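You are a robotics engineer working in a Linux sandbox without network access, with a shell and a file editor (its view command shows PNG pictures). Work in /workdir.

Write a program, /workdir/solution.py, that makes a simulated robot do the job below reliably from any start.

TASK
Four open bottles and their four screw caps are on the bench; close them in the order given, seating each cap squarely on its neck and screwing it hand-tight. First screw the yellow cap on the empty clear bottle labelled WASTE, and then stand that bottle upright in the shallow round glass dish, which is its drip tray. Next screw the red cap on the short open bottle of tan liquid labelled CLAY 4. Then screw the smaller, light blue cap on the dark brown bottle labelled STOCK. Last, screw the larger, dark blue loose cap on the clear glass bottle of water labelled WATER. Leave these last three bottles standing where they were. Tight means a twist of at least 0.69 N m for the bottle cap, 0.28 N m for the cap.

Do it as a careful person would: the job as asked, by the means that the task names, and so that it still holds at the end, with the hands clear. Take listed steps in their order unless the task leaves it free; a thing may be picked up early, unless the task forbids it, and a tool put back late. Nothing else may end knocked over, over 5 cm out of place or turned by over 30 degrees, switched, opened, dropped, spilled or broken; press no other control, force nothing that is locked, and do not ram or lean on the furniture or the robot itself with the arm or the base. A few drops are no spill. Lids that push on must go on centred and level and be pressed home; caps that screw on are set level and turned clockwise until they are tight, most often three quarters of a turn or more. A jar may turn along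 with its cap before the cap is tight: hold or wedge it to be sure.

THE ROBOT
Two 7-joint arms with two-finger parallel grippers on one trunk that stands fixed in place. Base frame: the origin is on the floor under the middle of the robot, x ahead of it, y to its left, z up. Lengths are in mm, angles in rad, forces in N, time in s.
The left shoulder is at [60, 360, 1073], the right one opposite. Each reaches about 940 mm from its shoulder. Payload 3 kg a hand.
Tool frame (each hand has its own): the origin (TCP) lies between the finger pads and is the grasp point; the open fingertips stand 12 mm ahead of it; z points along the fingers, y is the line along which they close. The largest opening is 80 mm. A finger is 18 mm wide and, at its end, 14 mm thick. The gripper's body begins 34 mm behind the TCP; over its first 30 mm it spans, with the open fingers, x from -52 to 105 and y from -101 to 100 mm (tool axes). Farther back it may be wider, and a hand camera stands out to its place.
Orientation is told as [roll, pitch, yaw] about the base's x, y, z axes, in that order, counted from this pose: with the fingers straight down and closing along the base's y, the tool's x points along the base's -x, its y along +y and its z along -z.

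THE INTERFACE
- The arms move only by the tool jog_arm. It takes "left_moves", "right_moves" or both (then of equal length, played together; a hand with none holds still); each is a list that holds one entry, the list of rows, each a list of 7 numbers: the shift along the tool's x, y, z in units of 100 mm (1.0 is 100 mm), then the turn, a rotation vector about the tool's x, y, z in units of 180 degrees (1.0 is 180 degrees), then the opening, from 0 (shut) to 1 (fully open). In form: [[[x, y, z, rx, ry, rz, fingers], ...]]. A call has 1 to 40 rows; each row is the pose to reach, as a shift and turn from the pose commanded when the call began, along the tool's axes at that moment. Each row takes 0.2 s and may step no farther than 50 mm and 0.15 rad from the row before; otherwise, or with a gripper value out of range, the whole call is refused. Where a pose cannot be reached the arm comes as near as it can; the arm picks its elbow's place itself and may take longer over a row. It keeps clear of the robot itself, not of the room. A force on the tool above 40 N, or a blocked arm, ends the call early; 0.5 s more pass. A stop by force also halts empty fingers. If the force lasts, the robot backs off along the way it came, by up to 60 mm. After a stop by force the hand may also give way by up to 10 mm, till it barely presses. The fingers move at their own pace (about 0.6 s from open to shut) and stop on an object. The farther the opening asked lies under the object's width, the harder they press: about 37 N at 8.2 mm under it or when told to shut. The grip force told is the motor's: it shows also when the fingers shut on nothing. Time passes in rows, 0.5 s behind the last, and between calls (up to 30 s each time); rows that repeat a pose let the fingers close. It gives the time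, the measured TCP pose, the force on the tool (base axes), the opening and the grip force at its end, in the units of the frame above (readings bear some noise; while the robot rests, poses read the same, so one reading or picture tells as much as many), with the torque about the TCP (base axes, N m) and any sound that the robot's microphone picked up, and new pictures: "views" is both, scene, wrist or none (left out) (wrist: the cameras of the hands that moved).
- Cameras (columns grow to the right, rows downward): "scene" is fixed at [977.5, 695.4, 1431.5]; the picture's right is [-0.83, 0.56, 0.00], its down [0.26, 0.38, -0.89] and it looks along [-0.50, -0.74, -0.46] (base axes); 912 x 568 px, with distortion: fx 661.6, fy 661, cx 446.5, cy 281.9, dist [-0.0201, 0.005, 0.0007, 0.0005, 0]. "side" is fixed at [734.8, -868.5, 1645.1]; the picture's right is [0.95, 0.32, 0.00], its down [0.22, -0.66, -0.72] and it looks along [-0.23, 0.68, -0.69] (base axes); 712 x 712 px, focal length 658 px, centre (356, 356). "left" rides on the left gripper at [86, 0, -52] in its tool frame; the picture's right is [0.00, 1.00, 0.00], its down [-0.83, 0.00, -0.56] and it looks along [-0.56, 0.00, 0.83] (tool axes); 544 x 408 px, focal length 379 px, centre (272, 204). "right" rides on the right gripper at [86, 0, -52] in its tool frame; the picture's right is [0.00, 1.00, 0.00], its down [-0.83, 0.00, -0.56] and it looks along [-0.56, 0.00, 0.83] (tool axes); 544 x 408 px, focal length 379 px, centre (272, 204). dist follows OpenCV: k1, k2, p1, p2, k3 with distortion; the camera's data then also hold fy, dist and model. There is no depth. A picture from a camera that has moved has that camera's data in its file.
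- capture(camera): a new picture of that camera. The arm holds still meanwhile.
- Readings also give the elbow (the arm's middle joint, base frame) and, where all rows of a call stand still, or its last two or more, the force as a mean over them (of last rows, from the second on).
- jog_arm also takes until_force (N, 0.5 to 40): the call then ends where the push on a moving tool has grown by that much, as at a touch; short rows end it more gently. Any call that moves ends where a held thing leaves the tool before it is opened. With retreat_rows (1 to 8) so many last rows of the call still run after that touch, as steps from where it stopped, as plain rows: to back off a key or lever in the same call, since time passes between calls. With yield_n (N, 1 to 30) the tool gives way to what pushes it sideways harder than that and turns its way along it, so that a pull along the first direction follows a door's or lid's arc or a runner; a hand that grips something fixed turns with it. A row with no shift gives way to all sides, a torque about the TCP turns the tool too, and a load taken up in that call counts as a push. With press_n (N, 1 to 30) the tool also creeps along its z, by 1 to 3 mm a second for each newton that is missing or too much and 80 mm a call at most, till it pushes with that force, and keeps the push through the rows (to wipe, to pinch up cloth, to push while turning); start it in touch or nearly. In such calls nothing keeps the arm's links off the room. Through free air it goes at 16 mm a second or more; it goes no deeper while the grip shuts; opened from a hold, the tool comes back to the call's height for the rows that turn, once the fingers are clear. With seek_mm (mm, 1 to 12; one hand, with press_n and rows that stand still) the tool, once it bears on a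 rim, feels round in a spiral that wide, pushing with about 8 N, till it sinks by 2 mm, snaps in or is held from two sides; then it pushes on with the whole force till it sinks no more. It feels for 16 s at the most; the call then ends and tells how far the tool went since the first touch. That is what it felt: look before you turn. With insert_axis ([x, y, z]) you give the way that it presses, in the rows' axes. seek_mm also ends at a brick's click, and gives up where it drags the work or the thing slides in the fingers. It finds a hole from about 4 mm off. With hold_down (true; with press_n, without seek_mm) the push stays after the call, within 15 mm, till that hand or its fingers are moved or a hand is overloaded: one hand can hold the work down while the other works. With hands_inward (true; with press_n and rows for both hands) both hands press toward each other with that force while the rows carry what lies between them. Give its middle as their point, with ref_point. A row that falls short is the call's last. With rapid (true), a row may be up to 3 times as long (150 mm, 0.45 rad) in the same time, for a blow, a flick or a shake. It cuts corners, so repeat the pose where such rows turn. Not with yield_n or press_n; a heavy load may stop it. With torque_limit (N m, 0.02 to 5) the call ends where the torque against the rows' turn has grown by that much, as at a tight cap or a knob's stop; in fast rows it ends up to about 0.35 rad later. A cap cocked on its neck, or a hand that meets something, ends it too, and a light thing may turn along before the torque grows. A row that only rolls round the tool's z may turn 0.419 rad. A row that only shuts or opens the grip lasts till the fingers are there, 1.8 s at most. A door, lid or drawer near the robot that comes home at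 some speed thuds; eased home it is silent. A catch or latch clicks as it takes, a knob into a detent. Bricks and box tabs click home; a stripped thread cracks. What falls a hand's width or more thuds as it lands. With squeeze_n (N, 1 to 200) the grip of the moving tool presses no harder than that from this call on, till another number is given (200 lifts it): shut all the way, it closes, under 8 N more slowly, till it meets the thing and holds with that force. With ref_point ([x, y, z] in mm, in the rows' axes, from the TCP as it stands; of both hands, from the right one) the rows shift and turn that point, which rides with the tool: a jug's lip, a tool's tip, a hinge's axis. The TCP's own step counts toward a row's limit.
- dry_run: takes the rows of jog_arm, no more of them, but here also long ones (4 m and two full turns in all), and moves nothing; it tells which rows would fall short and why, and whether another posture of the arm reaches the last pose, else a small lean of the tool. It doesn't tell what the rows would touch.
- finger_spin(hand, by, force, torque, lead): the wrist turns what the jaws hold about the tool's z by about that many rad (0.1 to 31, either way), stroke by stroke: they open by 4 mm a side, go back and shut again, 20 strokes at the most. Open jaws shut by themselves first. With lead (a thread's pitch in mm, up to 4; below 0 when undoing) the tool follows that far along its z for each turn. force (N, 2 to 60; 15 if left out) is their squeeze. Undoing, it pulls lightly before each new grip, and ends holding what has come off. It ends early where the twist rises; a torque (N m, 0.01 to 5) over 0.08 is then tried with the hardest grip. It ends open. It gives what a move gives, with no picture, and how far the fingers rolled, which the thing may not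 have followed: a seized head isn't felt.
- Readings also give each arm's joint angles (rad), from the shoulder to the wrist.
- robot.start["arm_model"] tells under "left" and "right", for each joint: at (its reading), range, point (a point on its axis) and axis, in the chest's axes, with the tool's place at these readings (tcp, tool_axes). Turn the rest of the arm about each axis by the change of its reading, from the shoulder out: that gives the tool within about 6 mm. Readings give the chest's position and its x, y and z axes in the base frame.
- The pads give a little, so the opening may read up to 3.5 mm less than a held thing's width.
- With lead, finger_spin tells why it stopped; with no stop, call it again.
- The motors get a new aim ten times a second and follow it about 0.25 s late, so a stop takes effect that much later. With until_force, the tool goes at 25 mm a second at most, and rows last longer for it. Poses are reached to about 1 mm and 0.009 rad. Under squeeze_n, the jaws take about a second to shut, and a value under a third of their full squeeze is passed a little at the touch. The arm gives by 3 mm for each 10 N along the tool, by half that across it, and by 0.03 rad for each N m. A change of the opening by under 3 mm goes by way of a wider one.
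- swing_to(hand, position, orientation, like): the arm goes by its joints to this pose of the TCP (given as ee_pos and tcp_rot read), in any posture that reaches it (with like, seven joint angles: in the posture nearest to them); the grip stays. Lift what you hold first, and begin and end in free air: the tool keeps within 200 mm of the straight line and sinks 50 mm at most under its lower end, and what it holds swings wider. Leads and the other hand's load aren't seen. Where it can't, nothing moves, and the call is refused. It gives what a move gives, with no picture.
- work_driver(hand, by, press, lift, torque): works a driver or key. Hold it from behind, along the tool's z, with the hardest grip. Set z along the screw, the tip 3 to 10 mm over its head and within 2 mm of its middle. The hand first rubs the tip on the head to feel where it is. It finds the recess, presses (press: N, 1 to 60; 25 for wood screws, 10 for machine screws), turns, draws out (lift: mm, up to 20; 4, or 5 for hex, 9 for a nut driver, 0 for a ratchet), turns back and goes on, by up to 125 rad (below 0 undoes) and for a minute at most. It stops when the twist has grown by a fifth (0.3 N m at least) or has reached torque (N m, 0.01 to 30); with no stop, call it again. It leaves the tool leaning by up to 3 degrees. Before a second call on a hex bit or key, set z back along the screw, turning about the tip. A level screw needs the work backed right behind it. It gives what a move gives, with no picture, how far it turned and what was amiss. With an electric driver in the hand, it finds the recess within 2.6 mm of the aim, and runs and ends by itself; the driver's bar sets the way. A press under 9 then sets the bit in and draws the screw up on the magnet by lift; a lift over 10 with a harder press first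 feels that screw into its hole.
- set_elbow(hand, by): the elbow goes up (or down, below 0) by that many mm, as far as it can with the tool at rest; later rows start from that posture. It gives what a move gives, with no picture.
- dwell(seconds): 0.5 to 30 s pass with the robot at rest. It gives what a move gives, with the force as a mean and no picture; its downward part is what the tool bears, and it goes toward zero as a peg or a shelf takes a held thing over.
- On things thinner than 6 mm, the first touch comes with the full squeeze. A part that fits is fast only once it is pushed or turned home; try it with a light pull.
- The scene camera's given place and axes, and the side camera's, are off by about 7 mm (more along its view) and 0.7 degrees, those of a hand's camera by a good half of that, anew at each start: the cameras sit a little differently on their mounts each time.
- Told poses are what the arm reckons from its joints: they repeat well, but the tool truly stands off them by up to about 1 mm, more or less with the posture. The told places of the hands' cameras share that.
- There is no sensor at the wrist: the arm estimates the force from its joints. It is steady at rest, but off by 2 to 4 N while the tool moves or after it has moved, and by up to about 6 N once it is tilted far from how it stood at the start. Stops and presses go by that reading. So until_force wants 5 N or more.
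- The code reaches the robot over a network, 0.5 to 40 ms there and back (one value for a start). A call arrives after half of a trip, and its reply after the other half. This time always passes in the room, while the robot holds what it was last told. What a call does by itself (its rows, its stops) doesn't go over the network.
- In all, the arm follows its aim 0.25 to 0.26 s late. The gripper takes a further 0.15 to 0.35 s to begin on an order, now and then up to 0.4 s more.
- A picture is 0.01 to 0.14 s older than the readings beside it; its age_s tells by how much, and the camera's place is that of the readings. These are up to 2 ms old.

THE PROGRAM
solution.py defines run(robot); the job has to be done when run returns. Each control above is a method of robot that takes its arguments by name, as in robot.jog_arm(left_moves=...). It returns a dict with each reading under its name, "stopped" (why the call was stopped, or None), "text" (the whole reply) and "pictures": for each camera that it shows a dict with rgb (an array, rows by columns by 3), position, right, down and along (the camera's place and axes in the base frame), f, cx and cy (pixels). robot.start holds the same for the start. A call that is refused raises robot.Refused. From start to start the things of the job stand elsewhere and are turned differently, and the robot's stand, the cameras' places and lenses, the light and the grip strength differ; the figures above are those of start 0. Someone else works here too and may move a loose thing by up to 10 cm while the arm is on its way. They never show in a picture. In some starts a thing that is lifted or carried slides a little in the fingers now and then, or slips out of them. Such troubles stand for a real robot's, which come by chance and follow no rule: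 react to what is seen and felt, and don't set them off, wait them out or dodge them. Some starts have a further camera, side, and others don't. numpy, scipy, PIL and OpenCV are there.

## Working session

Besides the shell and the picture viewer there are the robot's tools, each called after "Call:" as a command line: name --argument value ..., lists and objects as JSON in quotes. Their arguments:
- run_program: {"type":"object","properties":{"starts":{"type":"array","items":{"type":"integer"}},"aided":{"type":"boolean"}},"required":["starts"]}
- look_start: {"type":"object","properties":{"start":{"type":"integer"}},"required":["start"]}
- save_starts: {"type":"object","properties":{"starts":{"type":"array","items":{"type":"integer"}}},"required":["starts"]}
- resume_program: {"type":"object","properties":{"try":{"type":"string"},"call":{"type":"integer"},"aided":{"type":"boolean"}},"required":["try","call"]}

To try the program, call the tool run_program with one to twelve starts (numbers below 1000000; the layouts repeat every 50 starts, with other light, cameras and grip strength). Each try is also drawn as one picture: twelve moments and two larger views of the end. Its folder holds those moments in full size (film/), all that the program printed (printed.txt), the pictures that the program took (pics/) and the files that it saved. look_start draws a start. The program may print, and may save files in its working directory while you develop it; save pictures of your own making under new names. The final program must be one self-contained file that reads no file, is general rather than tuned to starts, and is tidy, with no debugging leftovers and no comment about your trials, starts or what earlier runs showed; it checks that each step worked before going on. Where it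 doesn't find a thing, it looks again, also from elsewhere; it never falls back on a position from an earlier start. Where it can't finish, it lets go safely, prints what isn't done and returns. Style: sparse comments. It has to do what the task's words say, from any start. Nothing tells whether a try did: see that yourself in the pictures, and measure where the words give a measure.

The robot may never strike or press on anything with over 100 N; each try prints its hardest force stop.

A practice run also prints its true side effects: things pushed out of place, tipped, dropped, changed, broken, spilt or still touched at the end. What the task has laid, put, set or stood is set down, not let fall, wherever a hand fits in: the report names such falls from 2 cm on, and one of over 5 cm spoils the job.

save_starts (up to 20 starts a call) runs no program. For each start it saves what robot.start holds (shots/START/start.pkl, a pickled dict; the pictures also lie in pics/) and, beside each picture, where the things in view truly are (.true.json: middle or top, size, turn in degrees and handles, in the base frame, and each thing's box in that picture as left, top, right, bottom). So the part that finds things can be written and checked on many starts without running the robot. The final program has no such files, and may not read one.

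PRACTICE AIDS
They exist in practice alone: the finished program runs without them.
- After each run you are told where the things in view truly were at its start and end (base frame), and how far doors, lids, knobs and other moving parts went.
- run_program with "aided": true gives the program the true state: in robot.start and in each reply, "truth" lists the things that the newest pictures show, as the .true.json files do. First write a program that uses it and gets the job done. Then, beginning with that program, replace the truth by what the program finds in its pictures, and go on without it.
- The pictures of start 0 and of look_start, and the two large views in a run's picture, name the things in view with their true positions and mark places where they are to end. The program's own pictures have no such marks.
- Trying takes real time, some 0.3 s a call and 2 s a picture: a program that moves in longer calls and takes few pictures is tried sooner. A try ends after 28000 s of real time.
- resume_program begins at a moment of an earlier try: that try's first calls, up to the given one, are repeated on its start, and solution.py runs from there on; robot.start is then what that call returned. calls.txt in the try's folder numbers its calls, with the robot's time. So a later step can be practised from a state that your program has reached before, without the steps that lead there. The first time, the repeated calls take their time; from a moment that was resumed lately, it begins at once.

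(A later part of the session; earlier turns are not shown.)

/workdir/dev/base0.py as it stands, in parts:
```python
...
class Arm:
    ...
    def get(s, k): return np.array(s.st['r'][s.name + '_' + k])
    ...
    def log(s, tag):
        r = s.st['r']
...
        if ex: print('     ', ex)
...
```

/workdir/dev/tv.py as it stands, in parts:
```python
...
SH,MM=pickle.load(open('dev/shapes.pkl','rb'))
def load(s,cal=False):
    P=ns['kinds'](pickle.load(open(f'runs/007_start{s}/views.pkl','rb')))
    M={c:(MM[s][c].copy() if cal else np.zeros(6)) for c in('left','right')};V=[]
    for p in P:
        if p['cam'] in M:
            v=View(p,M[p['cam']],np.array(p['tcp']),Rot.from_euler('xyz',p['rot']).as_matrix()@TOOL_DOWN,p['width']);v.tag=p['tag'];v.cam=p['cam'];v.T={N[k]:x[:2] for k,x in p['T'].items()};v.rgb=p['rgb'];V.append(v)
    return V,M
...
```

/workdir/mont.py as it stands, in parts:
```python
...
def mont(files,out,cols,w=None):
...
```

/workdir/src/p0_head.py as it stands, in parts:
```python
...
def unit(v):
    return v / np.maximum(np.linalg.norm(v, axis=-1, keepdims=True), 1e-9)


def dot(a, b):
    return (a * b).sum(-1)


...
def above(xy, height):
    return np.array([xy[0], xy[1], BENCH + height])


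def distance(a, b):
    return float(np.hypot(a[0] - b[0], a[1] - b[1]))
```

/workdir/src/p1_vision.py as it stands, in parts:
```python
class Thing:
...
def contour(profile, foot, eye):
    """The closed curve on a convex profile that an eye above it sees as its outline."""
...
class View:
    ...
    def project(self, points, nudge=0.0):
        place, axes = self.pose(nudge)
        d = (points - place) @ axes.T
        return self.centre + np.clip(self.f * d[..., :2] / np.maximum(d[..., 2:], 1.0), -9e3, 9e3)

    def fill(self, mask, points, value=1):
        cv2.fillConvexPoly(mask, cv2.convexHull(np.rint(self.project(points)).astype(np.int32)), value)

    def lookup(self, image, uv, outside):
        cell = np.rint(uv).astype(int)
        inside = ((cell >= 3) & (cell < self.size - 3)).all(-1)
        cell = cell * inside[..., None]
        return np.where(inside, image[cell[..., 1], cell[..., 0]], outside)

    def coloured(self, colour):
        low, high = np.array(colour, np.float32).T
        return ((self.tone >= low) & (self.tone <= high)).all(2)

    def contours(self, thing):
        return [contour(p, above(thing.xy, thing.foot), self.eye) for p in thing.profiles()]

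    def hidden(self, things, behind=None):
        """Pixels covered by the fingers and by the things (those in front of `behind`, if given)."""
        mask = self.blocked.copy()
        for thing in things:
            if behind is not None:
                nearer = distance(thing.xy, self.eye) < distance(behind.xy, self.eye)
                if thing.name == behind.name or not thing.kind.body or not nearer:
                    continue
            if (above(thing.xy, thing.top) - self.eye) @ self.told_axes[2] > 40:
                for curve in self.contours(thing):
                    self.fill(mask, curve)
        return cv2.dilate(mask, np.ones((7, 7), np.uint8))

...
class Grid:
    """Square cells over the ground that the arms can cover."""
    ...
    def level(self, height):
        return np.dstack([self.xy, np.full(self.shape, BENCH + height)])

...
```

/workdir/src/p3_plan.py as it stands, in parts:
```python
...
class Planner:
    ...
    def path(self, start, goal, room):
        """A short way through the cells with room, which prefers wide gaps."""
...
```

```bash
cd /workdir && cat dev/base0.py dev/e3.py dev/e4.py dev/tv.py
```

```text
import math, pickle
import numpy as np
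import cv2
np.set_printoptions(precision=3,suppress=True,linewidth=200)
from scipy.spatial.transform import Rotation as Rot

R0 = np.diag([-1.0, 1.0, -1.0])
def rpy_to_R(r): return Rot.from_euler('xyz', r).as_matrix() @ R0
def down(yaw): return rpy_to_R([0, 0, yaw])

class Arm:
    def __init__(s, robot, name, st):
        s.robot, s.name, s.st = robot, name, st
        s.open = min(1.0, s.st['r'][name + '_gripper_width'] / 80) if s.st['r'][name + '_grip_force']<3 else 0
        s.sync()
    def get(s, k): return np.array(s.st['r'][s.name + '_' + k])
    def sync(s):
        s.p = s.get('ee_pos'); s.R = rpy_to_R(s.get('tcp_rot'))
    def log(s, tag):
        r = s.st['r']
        print(f"[{tag}] t={r['time_s']} {s.name} p={s.get('ee_pos')} rot={s.get('tcp_rot')} F={s.get('ft_force')} M={s.get('moment')} w={s.get('gripper_width')} g={s.get('grip_force')} q7={s.get('joint angles')[6]}")
        ex = [l for l in r['text'].split('\n') if not l.startswith(('left_', 'right_', 'chest', 'time_s')) and 'joints allow' not in l]
        if ex: print('     ', ex)
    def jog(s, rows, **kw):
        r = s.robot.jog_arm(**{s.name + '_moves': [[[float(x) for x in w] for w in rows]]}, **kw)
        s.st['r'] = r
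        return r
    def move(s, p=None, R=None, op=None, step=40, astep=0.14, hold=0, turn=None, **kw):
        p = s.p if p is None else np.array(p, float); R = s.R if R is None else R
        if op is not None: s.open = op
        d = s.R.T @ (p - s.p); w = Rot.from_matrix(s.R.T @ R).as_rotvec()
        if turn is not None:
            w = np.array([0, 0, turn])
        n = max(1, math.ceil(np.linalg.norm(d) / step), math.ceil(np.linalg.norm(w) / astep))
        if n + hold > 40:
            pm = (s.p + p) / 2
            Rm = s.R @ Rot.from_rotvec(w / 2).as_matrix()
            r = s.move(pm, Rm, op, step, astep, 0, None if turn is None else turn / 2, **kw)
            if r['stopped']: return r
            return s.move(p, R, op, step, astep, hold, None if turn is None else turn / 2, **kw)
        rows = [[*(d * k / n / 100), *(w * k / n / math.pi), s.open] for k in list(range(1, n + 1)) + [n] * hold]
        r = s.jog(rows, **kw)
        s.p, s.R = p, s.R @ Rot.from_rotvec(w).as_matrix()
        if r['stopped'] or 'press_n' in kw: s.sync()
        return r
    def grip(s, op, **kw):
        s.open = op
        return s.jog([[0] * 6 + [op]], **kw)

def truth(robot, cams=('side',)):
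    T = {}
    for c in cams:
        r = robot.capture(camera=c)
        tr = r['truth']
        for t in (tr['things'] if isinstance(tr, dict) else tr):
            if 'size' in t and ('bottle' in t['name'] or t['name'] in ('cap', 'petri dish')):
                T[(t['name'], tuple(t['centre']))] = t
    return list(T.values())
def show(T, near=None):
    for t in T:
        if near is None or np.hypot(t['centre'][0] - near[0], t['centre'][1] - near[1]) < 40:
            print('      T', t['name'], t['centre'], 'yaw', t['yaw'], 'tilt', t['tilt'], t['foot_top_z'])
def level(az):
    z=np.array([math.cos(az),math.sin(az),0]);x=np.array([0,0,1.]);return np.stack([x,np.cross(z,x),z],1)
def rpy(R): return Rot.from_matrix(R @ R0).as_euler('xyz')
def run(robot):
    st = {'r': robot.start}
    L = Arm(robot, 'left', st); R = Arm(robot, 'right', st)
    C = Chain(robot.start['arm_model']['right'], robot.start)
    cap = np.array([700, 360.]); b = np.array([582, 72.5])
    L.move([*cap, 1100], down(0))
    L.move([*cap, 919], step=20)
    L.grip(0); L.log('grip')
    L.move([*cap, 1100])
    L.move([*b, 1100])
    L.move(turn=-1.3, astep=0.4)
    for off in ([2.5, 0], [-2.5, 0], [2, 0], [-2, 0], [1.5, 0], [-1.5, 0], [1, 0], [-1,0], [0, 0]):
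        L.move([*(b + off), 1068])
        L.move([*(b + off), 1020], until_force=6, step=2)
        L.move(hold=8, press_n=8); L.log(f'press {off}')
        show(truth(robot), b)
        L.move([*L.p[:2], 1068])
    L.move([*(b + off), 1020], until_force=6, step=2); L.log(f'touch {off}')
    
    show(truth(robot), b)
    L.move(turn=4.6, astep=0.2, press_n=12, torque_limit=0.6); L.log('turn')
    show(truth(robot), b)
    L.move(L.p + [0, 0, 15], step=5); L.log('lift')
    show(truth(robot), b)
    L.move(L.p - [0, 0, 25], until_force=6, step=2); L.log('set')
    L.grip(1); L.log('open')
    T = truth(robot); show(T, b)
    b = np.array([t for t in T if t['name'] == 'waste bottle'][0]['centre'][:2])
    L.move([*b, 1200]); L.move([600, 330, 1200], down(-2)); L.move(R=down(0.3))
    Rh = level(math.radians(20)); z = Rh[:, 2]
    pre = np.array([*b, 1100]) - 90 * z
    Q, m = C.postures(pre, Rh)
    q = Q[np.argmin(np.abs(Q - [1.239, 0.46, -0.458, 2.146, -2.571, 0.975, -0.125]).sum(1))]
    print(q)
    st['r'] = robot.swing_to(hand='right', position=list(pre), orientation=list(rpy(Rh)), like=list(q)); R.log('swing'); print(R.get('joint angles'))
    R.p, R.R = pre, Rh
    R.move(np.array([*b, 960]) - 90 * z, step=25, views='wrist'); R.log('low'); print(R.get('joint angles'))
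    R.move(np.array([*b, 960]) - 4 * z, step=10, views='wrist'); R.log('in'); print(R.get('joint angles'))
    R.grip(0, views='both'); R.log('hold'); show(truth(robot), b)
    L.move([*b, 1200], down(0.8))
    for zz in (1045, 1040, 1030, 1020, 1010):
        print(zz, robot.dry_run(left_moves=[[[0, 0, (1200 - zz) / 100, 0, 0, k * 0.05, 1] for k in range(-4, 26)]])['text'])
    L.move([*b, 1037], step=20); L.log('down')
    L.grip(0, views='both'); L.log('grip')
    for k in range(20):
        L.move(turn=0.2, astep=0.05); L.log('turn'); R.log('   ')
        show(truth(robot, ('left',)), b)
    L.grip(1); L.move([*b, 1150], views='both')
    R.grip(1); R.move(R.p - 80 * z)
    print('\n'*2000)
def both(st, robot, arms, goals, **kw):
    D = []
    for a, (p, R) in zip(arms, goals):
        D.append((a.R.T @ (p - a.p), Rot.from_matrix(a.R.T @ R).as_rotvec()))
    n = max(1, *[math.ceil(max(np.linalg.norm(d) / 40, np.linalg.norm(w) / .14)) for d, w in D])
    mv = {a.name + '_moves': [[[float(x) for x in [*(d * k / n / 100), *(w * k / n / math.pi), 1]] for k in list(range(1, n + 1)) + [n]]] for a, (d, w) in zip(arms, D)}
    st['r'] = robot.jog_arm(**mv, **kw)
    for a, (p, R) in zip(arms, goals): a.p, a.R = p, R
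    return st['r']
def run(robot):
    st = {'r': robot.start}
    L = Arm(robot, 'left', st); R = Arm(robot, 'right', st)
    S = {'left': np.array([60, 360.]), 'right': np.array([60, -360.])}
    out = []; T = {}
    def keep(r, tag):
        for t in r['truth']:
            if 'size' in t and (t['name'] in ('cap', 'petri dish', 'waste bottle', 'water bottle', 'lab bottle', 'sample bottle', 'bottle cap')) and t['foot_top_z'][0] < 905:
                T[(t['name'], tuple(t['centre']))] = t
        for c, p in r['pictures'].items():
            out.append(dict(p, cam=c, tag=tag, truth=r['truth'], tcp=r.get(c + '_ee_pos'), rot=r.get(c + '_tcp_rot'), width=r.get(c + '_gripper_width')))
    keep(robot.start, 'start')
    def pose(n, b, rho=540, z=1290, pitch=7):
        b = math.radians(b)
        return np.array([*(S[n] + rho * np.array([math.cos(b), math.sin(b)])), z]), rpy_to_R([0, math.radians(pitch), b])
    for bl, br in ((-22, 0), (-45, -22), (0, 22), (22, 45)):
        keep(both(st, robot, (L, R), (pose('left', bl), pose('right', br)), views='wrist'), 'survey')
    both(st, robot, (L, R), (pose('left', 22, 420), pose('right', -22, 420)))
    things = list(T.values())
    for a in (L, R):
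        o = 'left' if a is R else 'right'
        for t in things:
            c = np.array(t['centre'][:2]); v = c - S[a.name]; d = np.linalg.norm(v)
            if d > np.linalg.norm(c - S[o]): continue
            b = math.atan2(v[1], v[0]); xy = S[a.name] + v * min(1, 745 / d)
            a.move([*xy, 1160], down(b))
            z = 1090 if d < 745 else 1120
            keep(a.move([*xy, z], hold=1, views='wrist'), t['name'])
            keep(a.move(R=down(b + (-1.4 if a is L else 1.4)), hold=1, views='wrist'), t['name'])
            a.move([*xy, 1160], down(b))
        a.move(*pose(a.name, 22 if a is L else -22, 420))
    pickle.dump(out, open('views.pkl', 'wb'))
import pickle,time,sys
exec(open('src/p0_head.py').read()+open('src/p1_vision.py').read())
np.set_printoptions(precision=2,suppress=True,linewidth=200)
ns={'__name__':'x'};exec(open('dev/ov.py').read(),ns)
N=dict(yellow='yellow cap',red='red cap',light='light blue cap',blue='dark blue cap',clay='CLAY 4 bottle',stock='STOCK bottle',waste='WASTE bottle',water='WATER bottle',dish='dish')
SH,MM=pickle.load(open('dev/shapes.pkl','rb'))
def load(s,cal=False):
    P=ns['kinds'](pickle.load(open(f'runs/007_start{s}/views.pkl','rb')))
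    M={c:(MM[s][c].copy() if cal else np.zeros(6)) for c in('left','right')};V=[]
    for p in P:
        if p['cam'] in M:
            v=View(p,M[p['cam']],np.array(p['tcp']),Rot.from_euler('xyz',p['rot']).as_matrix()@TOOL_DOWN,p['width']);v.tag=p['tag'];v.cam=p['cam'];v.T={N[k]:x[:2] for k,x in p['T'].items()};v.rgb=p['rgb'];V.append(v)
    return V,M
if __name__=='__main__':
  for s in MM:
    V,M=load(s);S=[v for v in V if v.tag in('start','survey')]
    T={}
    for v in S:T.update(v.T)
    t0=time.time();known=[];msg=''
    for rnd in range(2):
        for n in list(KINDS)[:4] if rnd==0 else KINDS:
            known=[k for k in known if k.name!=n]
            xy,b=find(Thing(n),S,known)
            if xy is not None and b>(.2,.45)[rnd]: known.append(Thing(n,xy))
            msg+=f" {n[:5]} {b:.2f}/{distance(xy,T[n]) if xy is not None else -1:.1f}"
        refine(known,S,known,(10,8,6,4,3,2) if rnd==0 else (3,2),list(M.values()));msg+=' |'
    print(s,msg,'%.0fs'%(time.time()-t0),[round(distance(k.xy,T[k.name]),1) for k in known])
    print('     cross',[ (a[:5],b[:5],round(belief(Thing(a,k.xy),S,[])[1],2)) for a,b in(('WASTE bottle','WATER bottle'),('WATER bottle','WASTE bottle'),('light blue cap','dark blue cap'),('dark blue cap','light blue cap')) for k in known if k.name==b])
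```

View /workdir/start0/pics/000_side.png

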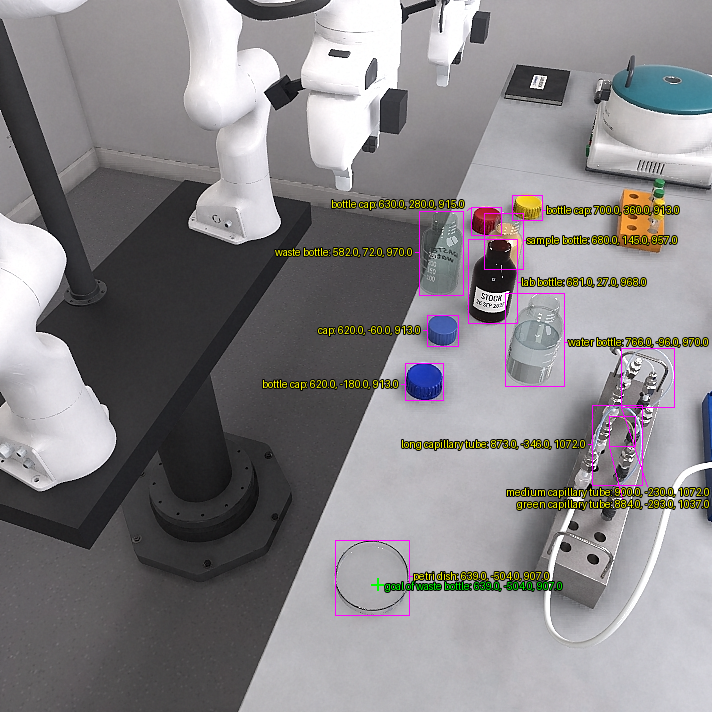

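```bash
cd /workdir && cat mont.py && ls runs/007_start0 runs/007_start0/pics | head -60 && ls v | head -50
```

```text
import sys,cv2,numpy as np
def mont(files,out,cols,w=None):
    ims=[cv2.imread(f) if isinstance(f,str) else f for f in files]
    if w: ims=[cv2.resize(i,(w,int(i.shape[0]*w/i.shape[1])),interpolation=cv2.INTER_AREA if w<i.shape[1] else cv2.INTER_CUBIC) for i in ims]
    H=max(i.shape[0] for i in ims);W=max(i.shape[1] for i in ims)
    rows=(len(ims)+cols-1)//cols
    M=np.zeros((rows*H,cols*W,3),np.uint8)
    for k,i in enumerate(ims):
        M[k//cols*H:k//cols*H+i.shape[0],k%cols*W:k%cols*W+i.shape[1]]=i
    cv2.imwrite(out,M)
if __name__=='__main__':
    mont(sys.argv[4:],sys.argv[1],int(sys.argv[2]),int(sys.argv[3]) or None)
runs/007_start0:
calls.txt
film
film.png
pics
printed.txt
solution.py
views.pkl

runs/007_start0/pics:
000_left.json
000_left.png
000_right.json
000_right.png
000_scene.json
000_scene.png
000_side.json
000_side.png
001_left.json
001_left.png
001_right.json
001_right.png
002_left.json
002_left.png
002_right.json
002_right.png
003_left.json
003_left.png
003_right.json
003_right.png
005_left.json
005_left.png
005_right.json
005_right.png
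009_left.json
009_left.png
011_left.json
011_left.png
015_left.json
015_left.png
016_left.json
016_left.png
020_left.json
020_left.png
021_left.json
021_left.png
025_left.json
025_left.png
027_left.json
027_left.png
031_left.json
031_left.png
032_left.json
032_left.png
037_right.json
037_right.png
039_right.json
039_right.png
043_right.json
043_right.png
a.png
b.png
```

```bash
cd /workdir && python3 mont.py v/m.png 4 400 runs/007_start0/pics/00[1235]_left.png runs/007_start0/pics/00[1235]_right.png runs/007_start10/pics/00[1-5]_left.png runs/007_start10/pics/00[1-5]_right.png
```

```text
(no output)
```

View /workdir/v/m.png

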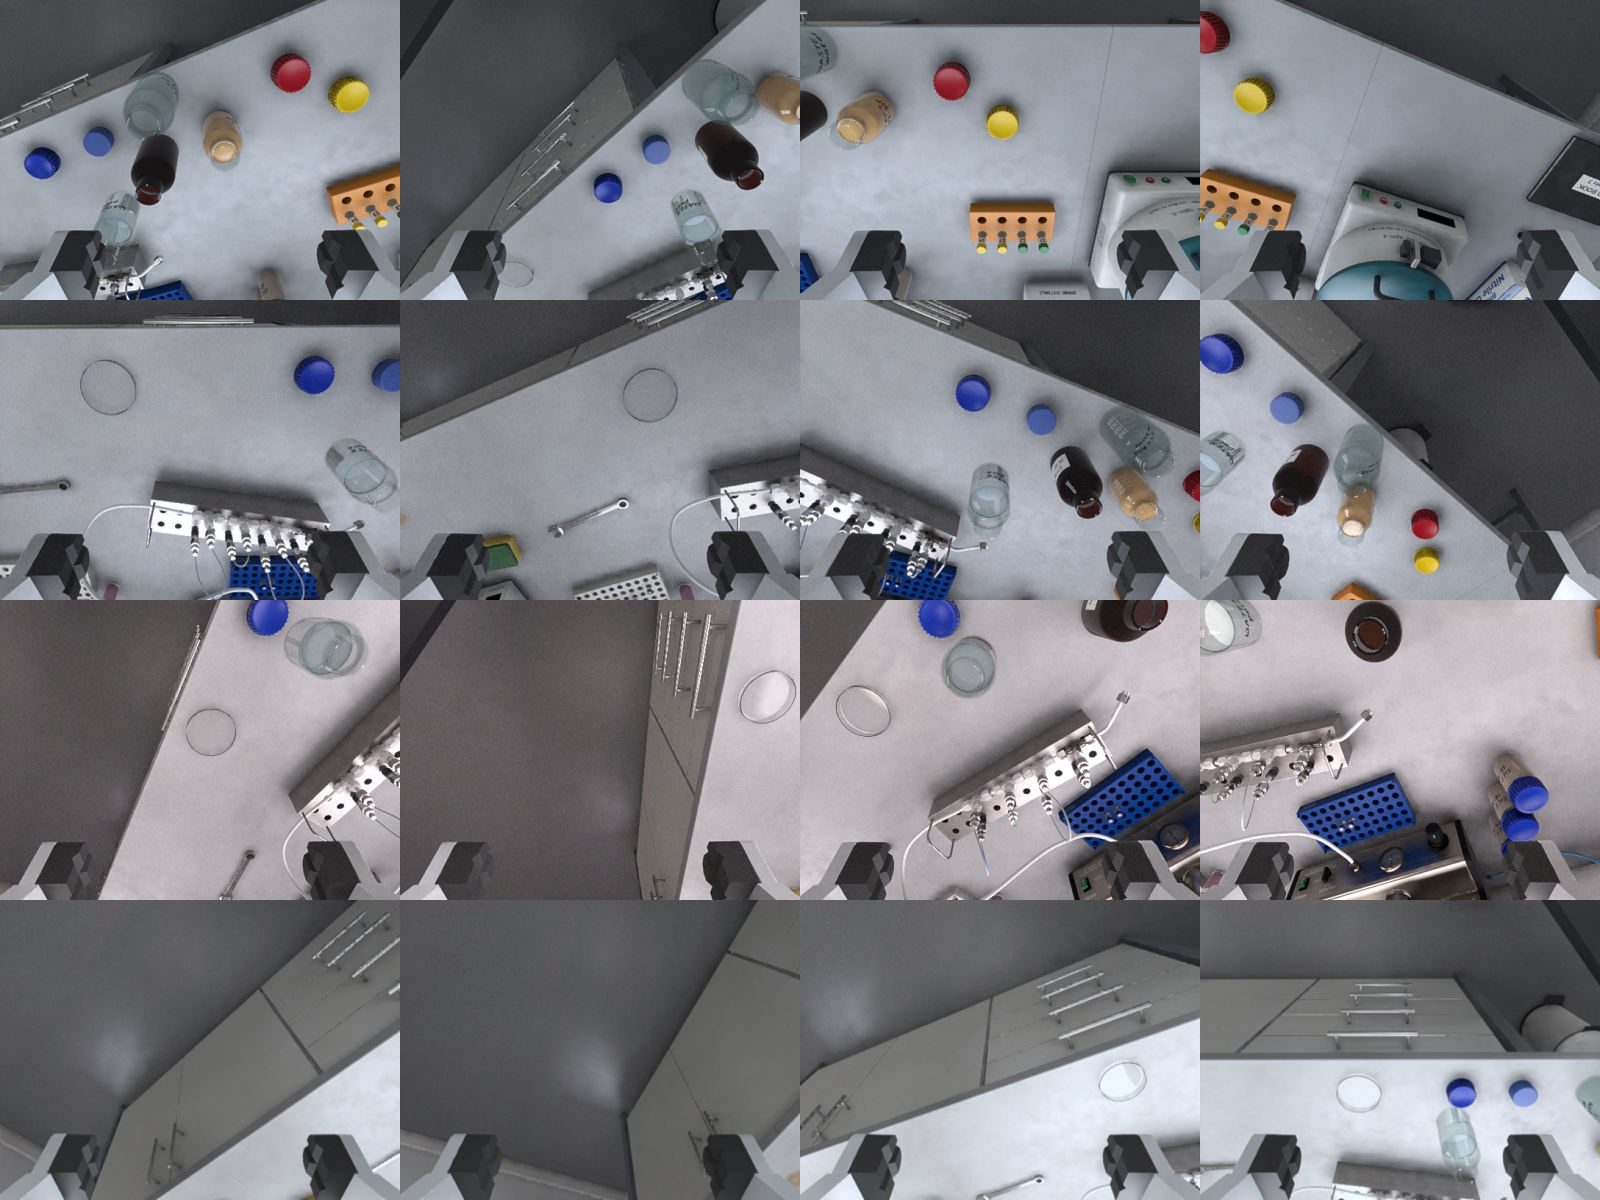

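```bash
cd /workdir && python3 -c "
import json,glob
for s in (0,2,16):
    T={}
    for f in glob.glob(f'shots/{s}/pics/*.true.json'):
        for t in json.load(open(f))['things']: T[(t['name'],tuple(t.get('centre',())))]=t
    print(s)
    for k,t in T.items(): print('  ',t['name'],t.get('centre'),t.get('size'),t.get('yaw'),t.get('foot_top_z'))
" | head -90
```

```text
0
   waste bottle [582.0, 72.0, 970.0] [70.0, 70.0, 140.0] -176.0 [900.0, 1040.0]
   petri dish [639.0, -504.0, 907.0] [88.0, 88.0, 14.0] -153.0 [900.0, 914.0]
   sample bottle [680.0, 145.0, 957.0] [64.0, 64.0, 114.0] -172.0 [900.0, 1014.0]
   lab bottle [681.0, 27.0, 968.0] [70.0, 70.0, 136.0] 8.0 [900.0, 1036.0]
   water bottle [766.0, -96.0, 970.0] [70.0, 70.0, 140.0] -94.0 [900.0, 1040.0]
   bottle cap [630.0, 280.0, 915.0] [57.0, 54.0, 31.0] -90.0 [900.0, 931.0]
   bottle cap [620.0, -180.0, 913.0] [57.0, 54.0, 26.0] -90.0 [900.0, 926.0]
   bottle cap [700.0, 360.0, 913.0] [57.0, 54.0, 26.0] -90.0 [900.0, 926.0]
   cap [620.0, -60.0, 913.0] [47.0, 47.0, 26.0] -90.0 [900.0, 926.0]
   medium capillary tube [900.0, -230.0, 1072.0] None None None
   long capillary tube [873.0, -346.0, 1072.0] None None None
   green capillary tube [884.0, -293.0, 1037.0] None None None
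2
   waste bottle [587.0, 4.0, 970.0] [70.0, 70.0, 140.0] 16.0 [900.0, 1040.0]
   petri dish [695.0, -542.0, 907.0] [88.0, 88.0, 14.0] 50.0 [900.0, 914.0]
   sample bottle [770.0, 150.0, 957.0] [64.0, 64.0, 114.0] -90.0 [900.0, 1014.0]
   lab bottle [785.0, 52.0, 968.0] [70.0, 70.0, 136.0] -178.0 [900.0, 1036.0]
   water bottle [701.0, -208.0, 970.0] [70.0, 70.0, 140.0] -80.0 [900.0, 1040.0]
   bottle cap [620.0, -230.0, 913.0] [57.0, 54.0, 26.0] -90.0 [900.0, 926.0]
   cap [620.0, -110.0, 913.0] [47.0, 47.0, 26.0] -90.0 [900.0, 926.0]
   bottle cap [630.0, 230.0, 915.0] [57.0, 54.0, 31.0] -90.0 [900.0, 931.0]
   bottle cap [700.0, 310.0, 913.0] [57.0, 54.0, 26.0] -90.0 [900.0, 926.0]
   long capillary tube [873.0, -396.0, 1072.0] None None None
   medium capillary tube [900.0, -280.0, 1072.0] None None None
   green capillary tube [884.0, -343.0, 1037.0] None None None
   gas manifold [871.0, -265.0, 994.0] [318.0, 65.0, 93.0] -90.0 [947.0, 1041.0]
   vial head [911.0, -297.0, 1000.0] [19.0, 17.0, 66.0] -90.0 [967.0, 1033.0]
   vial head [897.0, -357.0, 995.0] [16.0, 17.0, 54.0] -90.0 [967.0, 1022.0]
   vial head [919.0, -233.0, 998.0] [17.0, 18.0, 61.0] -90.0 [967.0, 1029.0]
16
   waste bottle [664.0, 92.0, 970.0] [70.0, 70.0, 140.0] -114.0 [900.0, 1040.0]
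   petri dish [765.0, -480.0, 907.0] [88.0, 88.0, 14.0] 78.0 [900.0, 914.0]
   sample bottle [820.0, 150.0, 957.0] [64.0, 64.0, 114.0] -90.0 [900.0, 1014.0]
   lab bottle [803.0, 61.0, 968.0] [70.0, 70.0, 136.0] -20.0 [900.0, 1036.0]
   water bottle [661.0, -28.0, 970.0] [70.0, 70.0, 140.0] -11.0 [900.0, 1040.0]
   bottle cap [680.0, 230.0, 915.0] [57.0, 54.0, 31.0] -90.0 [900.0, 931.0]
   bottle cap [670.0, -230.0, 913.0] [57.0, 54.0, 26.0] -90.0 [900.0, 926.0]
   bottle cap [750.0, 310.0, 913.0] [57.0, 54.0, 26.0] -90.0 [900.0, 926.0]
   cap [670.0, -110.0, 913.0] [47.0, 47.0, 26.0] -90.0 [900.0, 926.0]
```

View /workdir/shots/0/pics/000_scene.png

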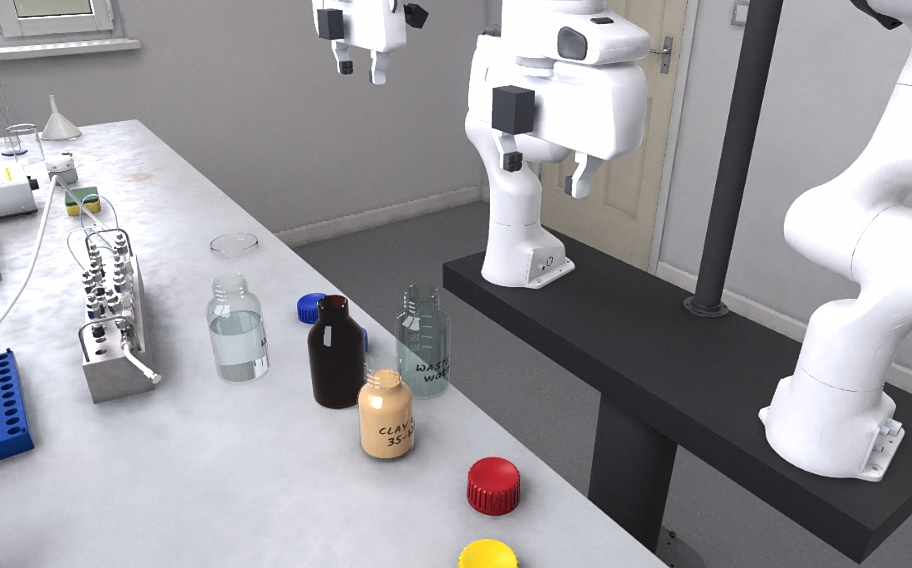

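```bash
cd /workdir && python3 - <<'E'
s=open('src/p1_vision.py').read()
s=s.replace("""                nearer = distance(thing.xy, self.eye) < distance(behind.xy, self.eye)
""","""                nearer = thing.foot > behind.foot or (thing.foot > behind.foot - 50 and
                                                      distance(thing.xy, self.eye) < distance(behind.xy, self.eye))
""")
s=s.replace("""    def contours(self, thing):
""","""    def bare(self, things):
        \"\"\"The plain areas that reach in between the things: bare bench.\"\"\"
        soft = np.log(cv2.GaussianBlur(self.image, (0, 0), 1.2) + 0.1)
        slope = np.hypot(cv2.Sobel(soft, -1, 1, 0), cv2.Sobel(soft, -1, 0, 1)).max(2) / 8
        plain = (slope < 0.016) & self.coloured(((-0.1, 0.1), (-0.1, 0.1), (0.5, 9))) & (self.blocked == 0)
        count, labels = cv2.connectedComponents(cv2.erode(plain.astype(np.uint8), np.ones((5, 5), np.uint8)))
        between = np.zeros_like(self.blocked)
        feet = np.array([above(thing.xy, 0) for thing in things])
        feet = feet[(feet - self.eye) @ self.told_axes[2] > 60]
        if len(feet) > 2:
            self.fill(between, feet)
        overlap = np.bincount(labels[between > 0], minlength=count)
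        return (overlap[labels] > 300) & (labels > 0)

    def contours(self, thing):
""")
s+='''

class Bench:
    """Where the bench's top is, and how high other gear may stand on it."""
    LEVELS = np.arange(0, 141, 10.0)

    def __init__(self):
        self.grid = Grid(10.0)
        self.voxels = np.array([self.grid.level(height) for height in self.LEVELS], np.float32)
        self.empty, self.seen, self.cluttered = (np.zeros(self.voxels.shape[:3], bool) for _ in range(3))
        self.top = self.height = None

    def learn(self, views, things):
        """Space is empty where bare bench shows behind it."""
        masks = [view.bare(things) for view in views]
        if self.top is None:
            self.top = self.behind_edge(np.any([view.lookup(bare, view.project(self.voxels[0]), False)
                                                for view, bare in zip(views, masks)], 0))
        for view, bare in zip(views, masks):
            known = cv2.dilate(view.hidden(things), np.ones((21, 21), np.uint8))
            for thing in things:
                if not thing.kind.body:
                    view.fill(known, contour([(thing.kind.radius + 16, z) for z in (0, thing.top)],
                                             above(thing.xy, 0), view.eye))
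            sorts = np.select([view.blocked > 0, bare, known > 0], [0, 1, 2], 3).astype(np.uint8)
            sort = view.lookup(sorts, view.project(self.voxels), 0)
            self.seen |= sort > 0
            self.empty |= sort == 1
            self.cluttered |= sort == 3
        for thing in things:
            if thing.foot < 5:
                self.empty[:, np.linalg.norm(self.grid.xy - thing.xy, axis=2) < thing.kind.radius + 28] = True
        self.height = self.heights()

    def behind_edge(self, bare):
        hull = cv2.convexHull(self.grid.xy[bare].astype(np.float32))
        corners = cv2.approxPolyDP(hull, 12, True)[:, 0]
        sides = np.roll(corners, -1, 0) - corners
        inward = unit(sides[:, ::-1] * [-1, 1])
        inward *= np.sign(dot(corners.mean(0) - corners, inward))[:, None]
        front = np.argmax(np.linalg.norm(sides, axis=1) * dot(unit(corners + sides / 2), inward))
        return (self.grid.xy - corners[front]) @ inward[front] > -5

    def heights(self):
        solid = self.top & ~self.empty & (self.cluttered | ~self.seen)
        footprint = ndimage.binary_opening(solid[0], np.ones((3, 3)))
        solid &= ndimage.distance_transform_edt(~footprint) < 9
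        height = (solid * (self.LEVELS + 5)[:, None, None]).max(0)
        return np.where(ndimage.binary_erosion(footprint & solid[-1], iterations=4), 215.0, height)
'''
open('src/p1_vision.py','w').write(s)
E
cat > dev/tb.py <<'E'
__name__='x'
exec(open('dev/tv.py').read())
import sys; sys.path.insert(0,'.'); import mont
def draw(b,things):
    im=cv2.applyColorMap(np.clip(b.height*1.18,0,255).astype(np.uint8),cv2.COLORMAP_JET);im[b.height==0]=200;im[~b.top]=60
    im=cv2.resize(im,None,fx=4,fy=4,interpolation=cv2.INTER_NEAREST)
    for t in things:
        c=(t.xy-b.grid.corner)/10*4+2;cv2.circle(im,(int(c[1]),int(c[0])),int(t.kind.radius*.4),(0,0,0),1)
    return im[80:,100:-60]
ims=[];ms=[]
for s in MM:
    V,M=load(s,True);T={}
    for v in V:T.update(v.T)
    things=[Thing(n,np.array(x)) for n,x in T.items()]
    t0=time.time();b=Bench();b.learn([v for v in V if v.tag=='survey']+[v for v in V if v.tag not in('survey','start')][1::2],things);print(s,time.time()-t0)
    ims.append(draw(b,things))
    for v in V[2:4]:
        im=v.rgb[...,::-1].copy();im[v.bare(things),1]=255;ms.append(im)
mont.mont(ims,'v/m.png',2);mont.mont(ms,'v/m2.png',4,360)
E
OMP_NUM_THREADS=1 python3 dev/tb.py
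```

```text
0 0.9971268177032471
2 0.8720827102661133
10 0.8825147151947021
16 0.8899579048156738
18 0.857935905456543
20 0.8318188190460205
27 0.8513822555541992
29 0.8252356052398682
```

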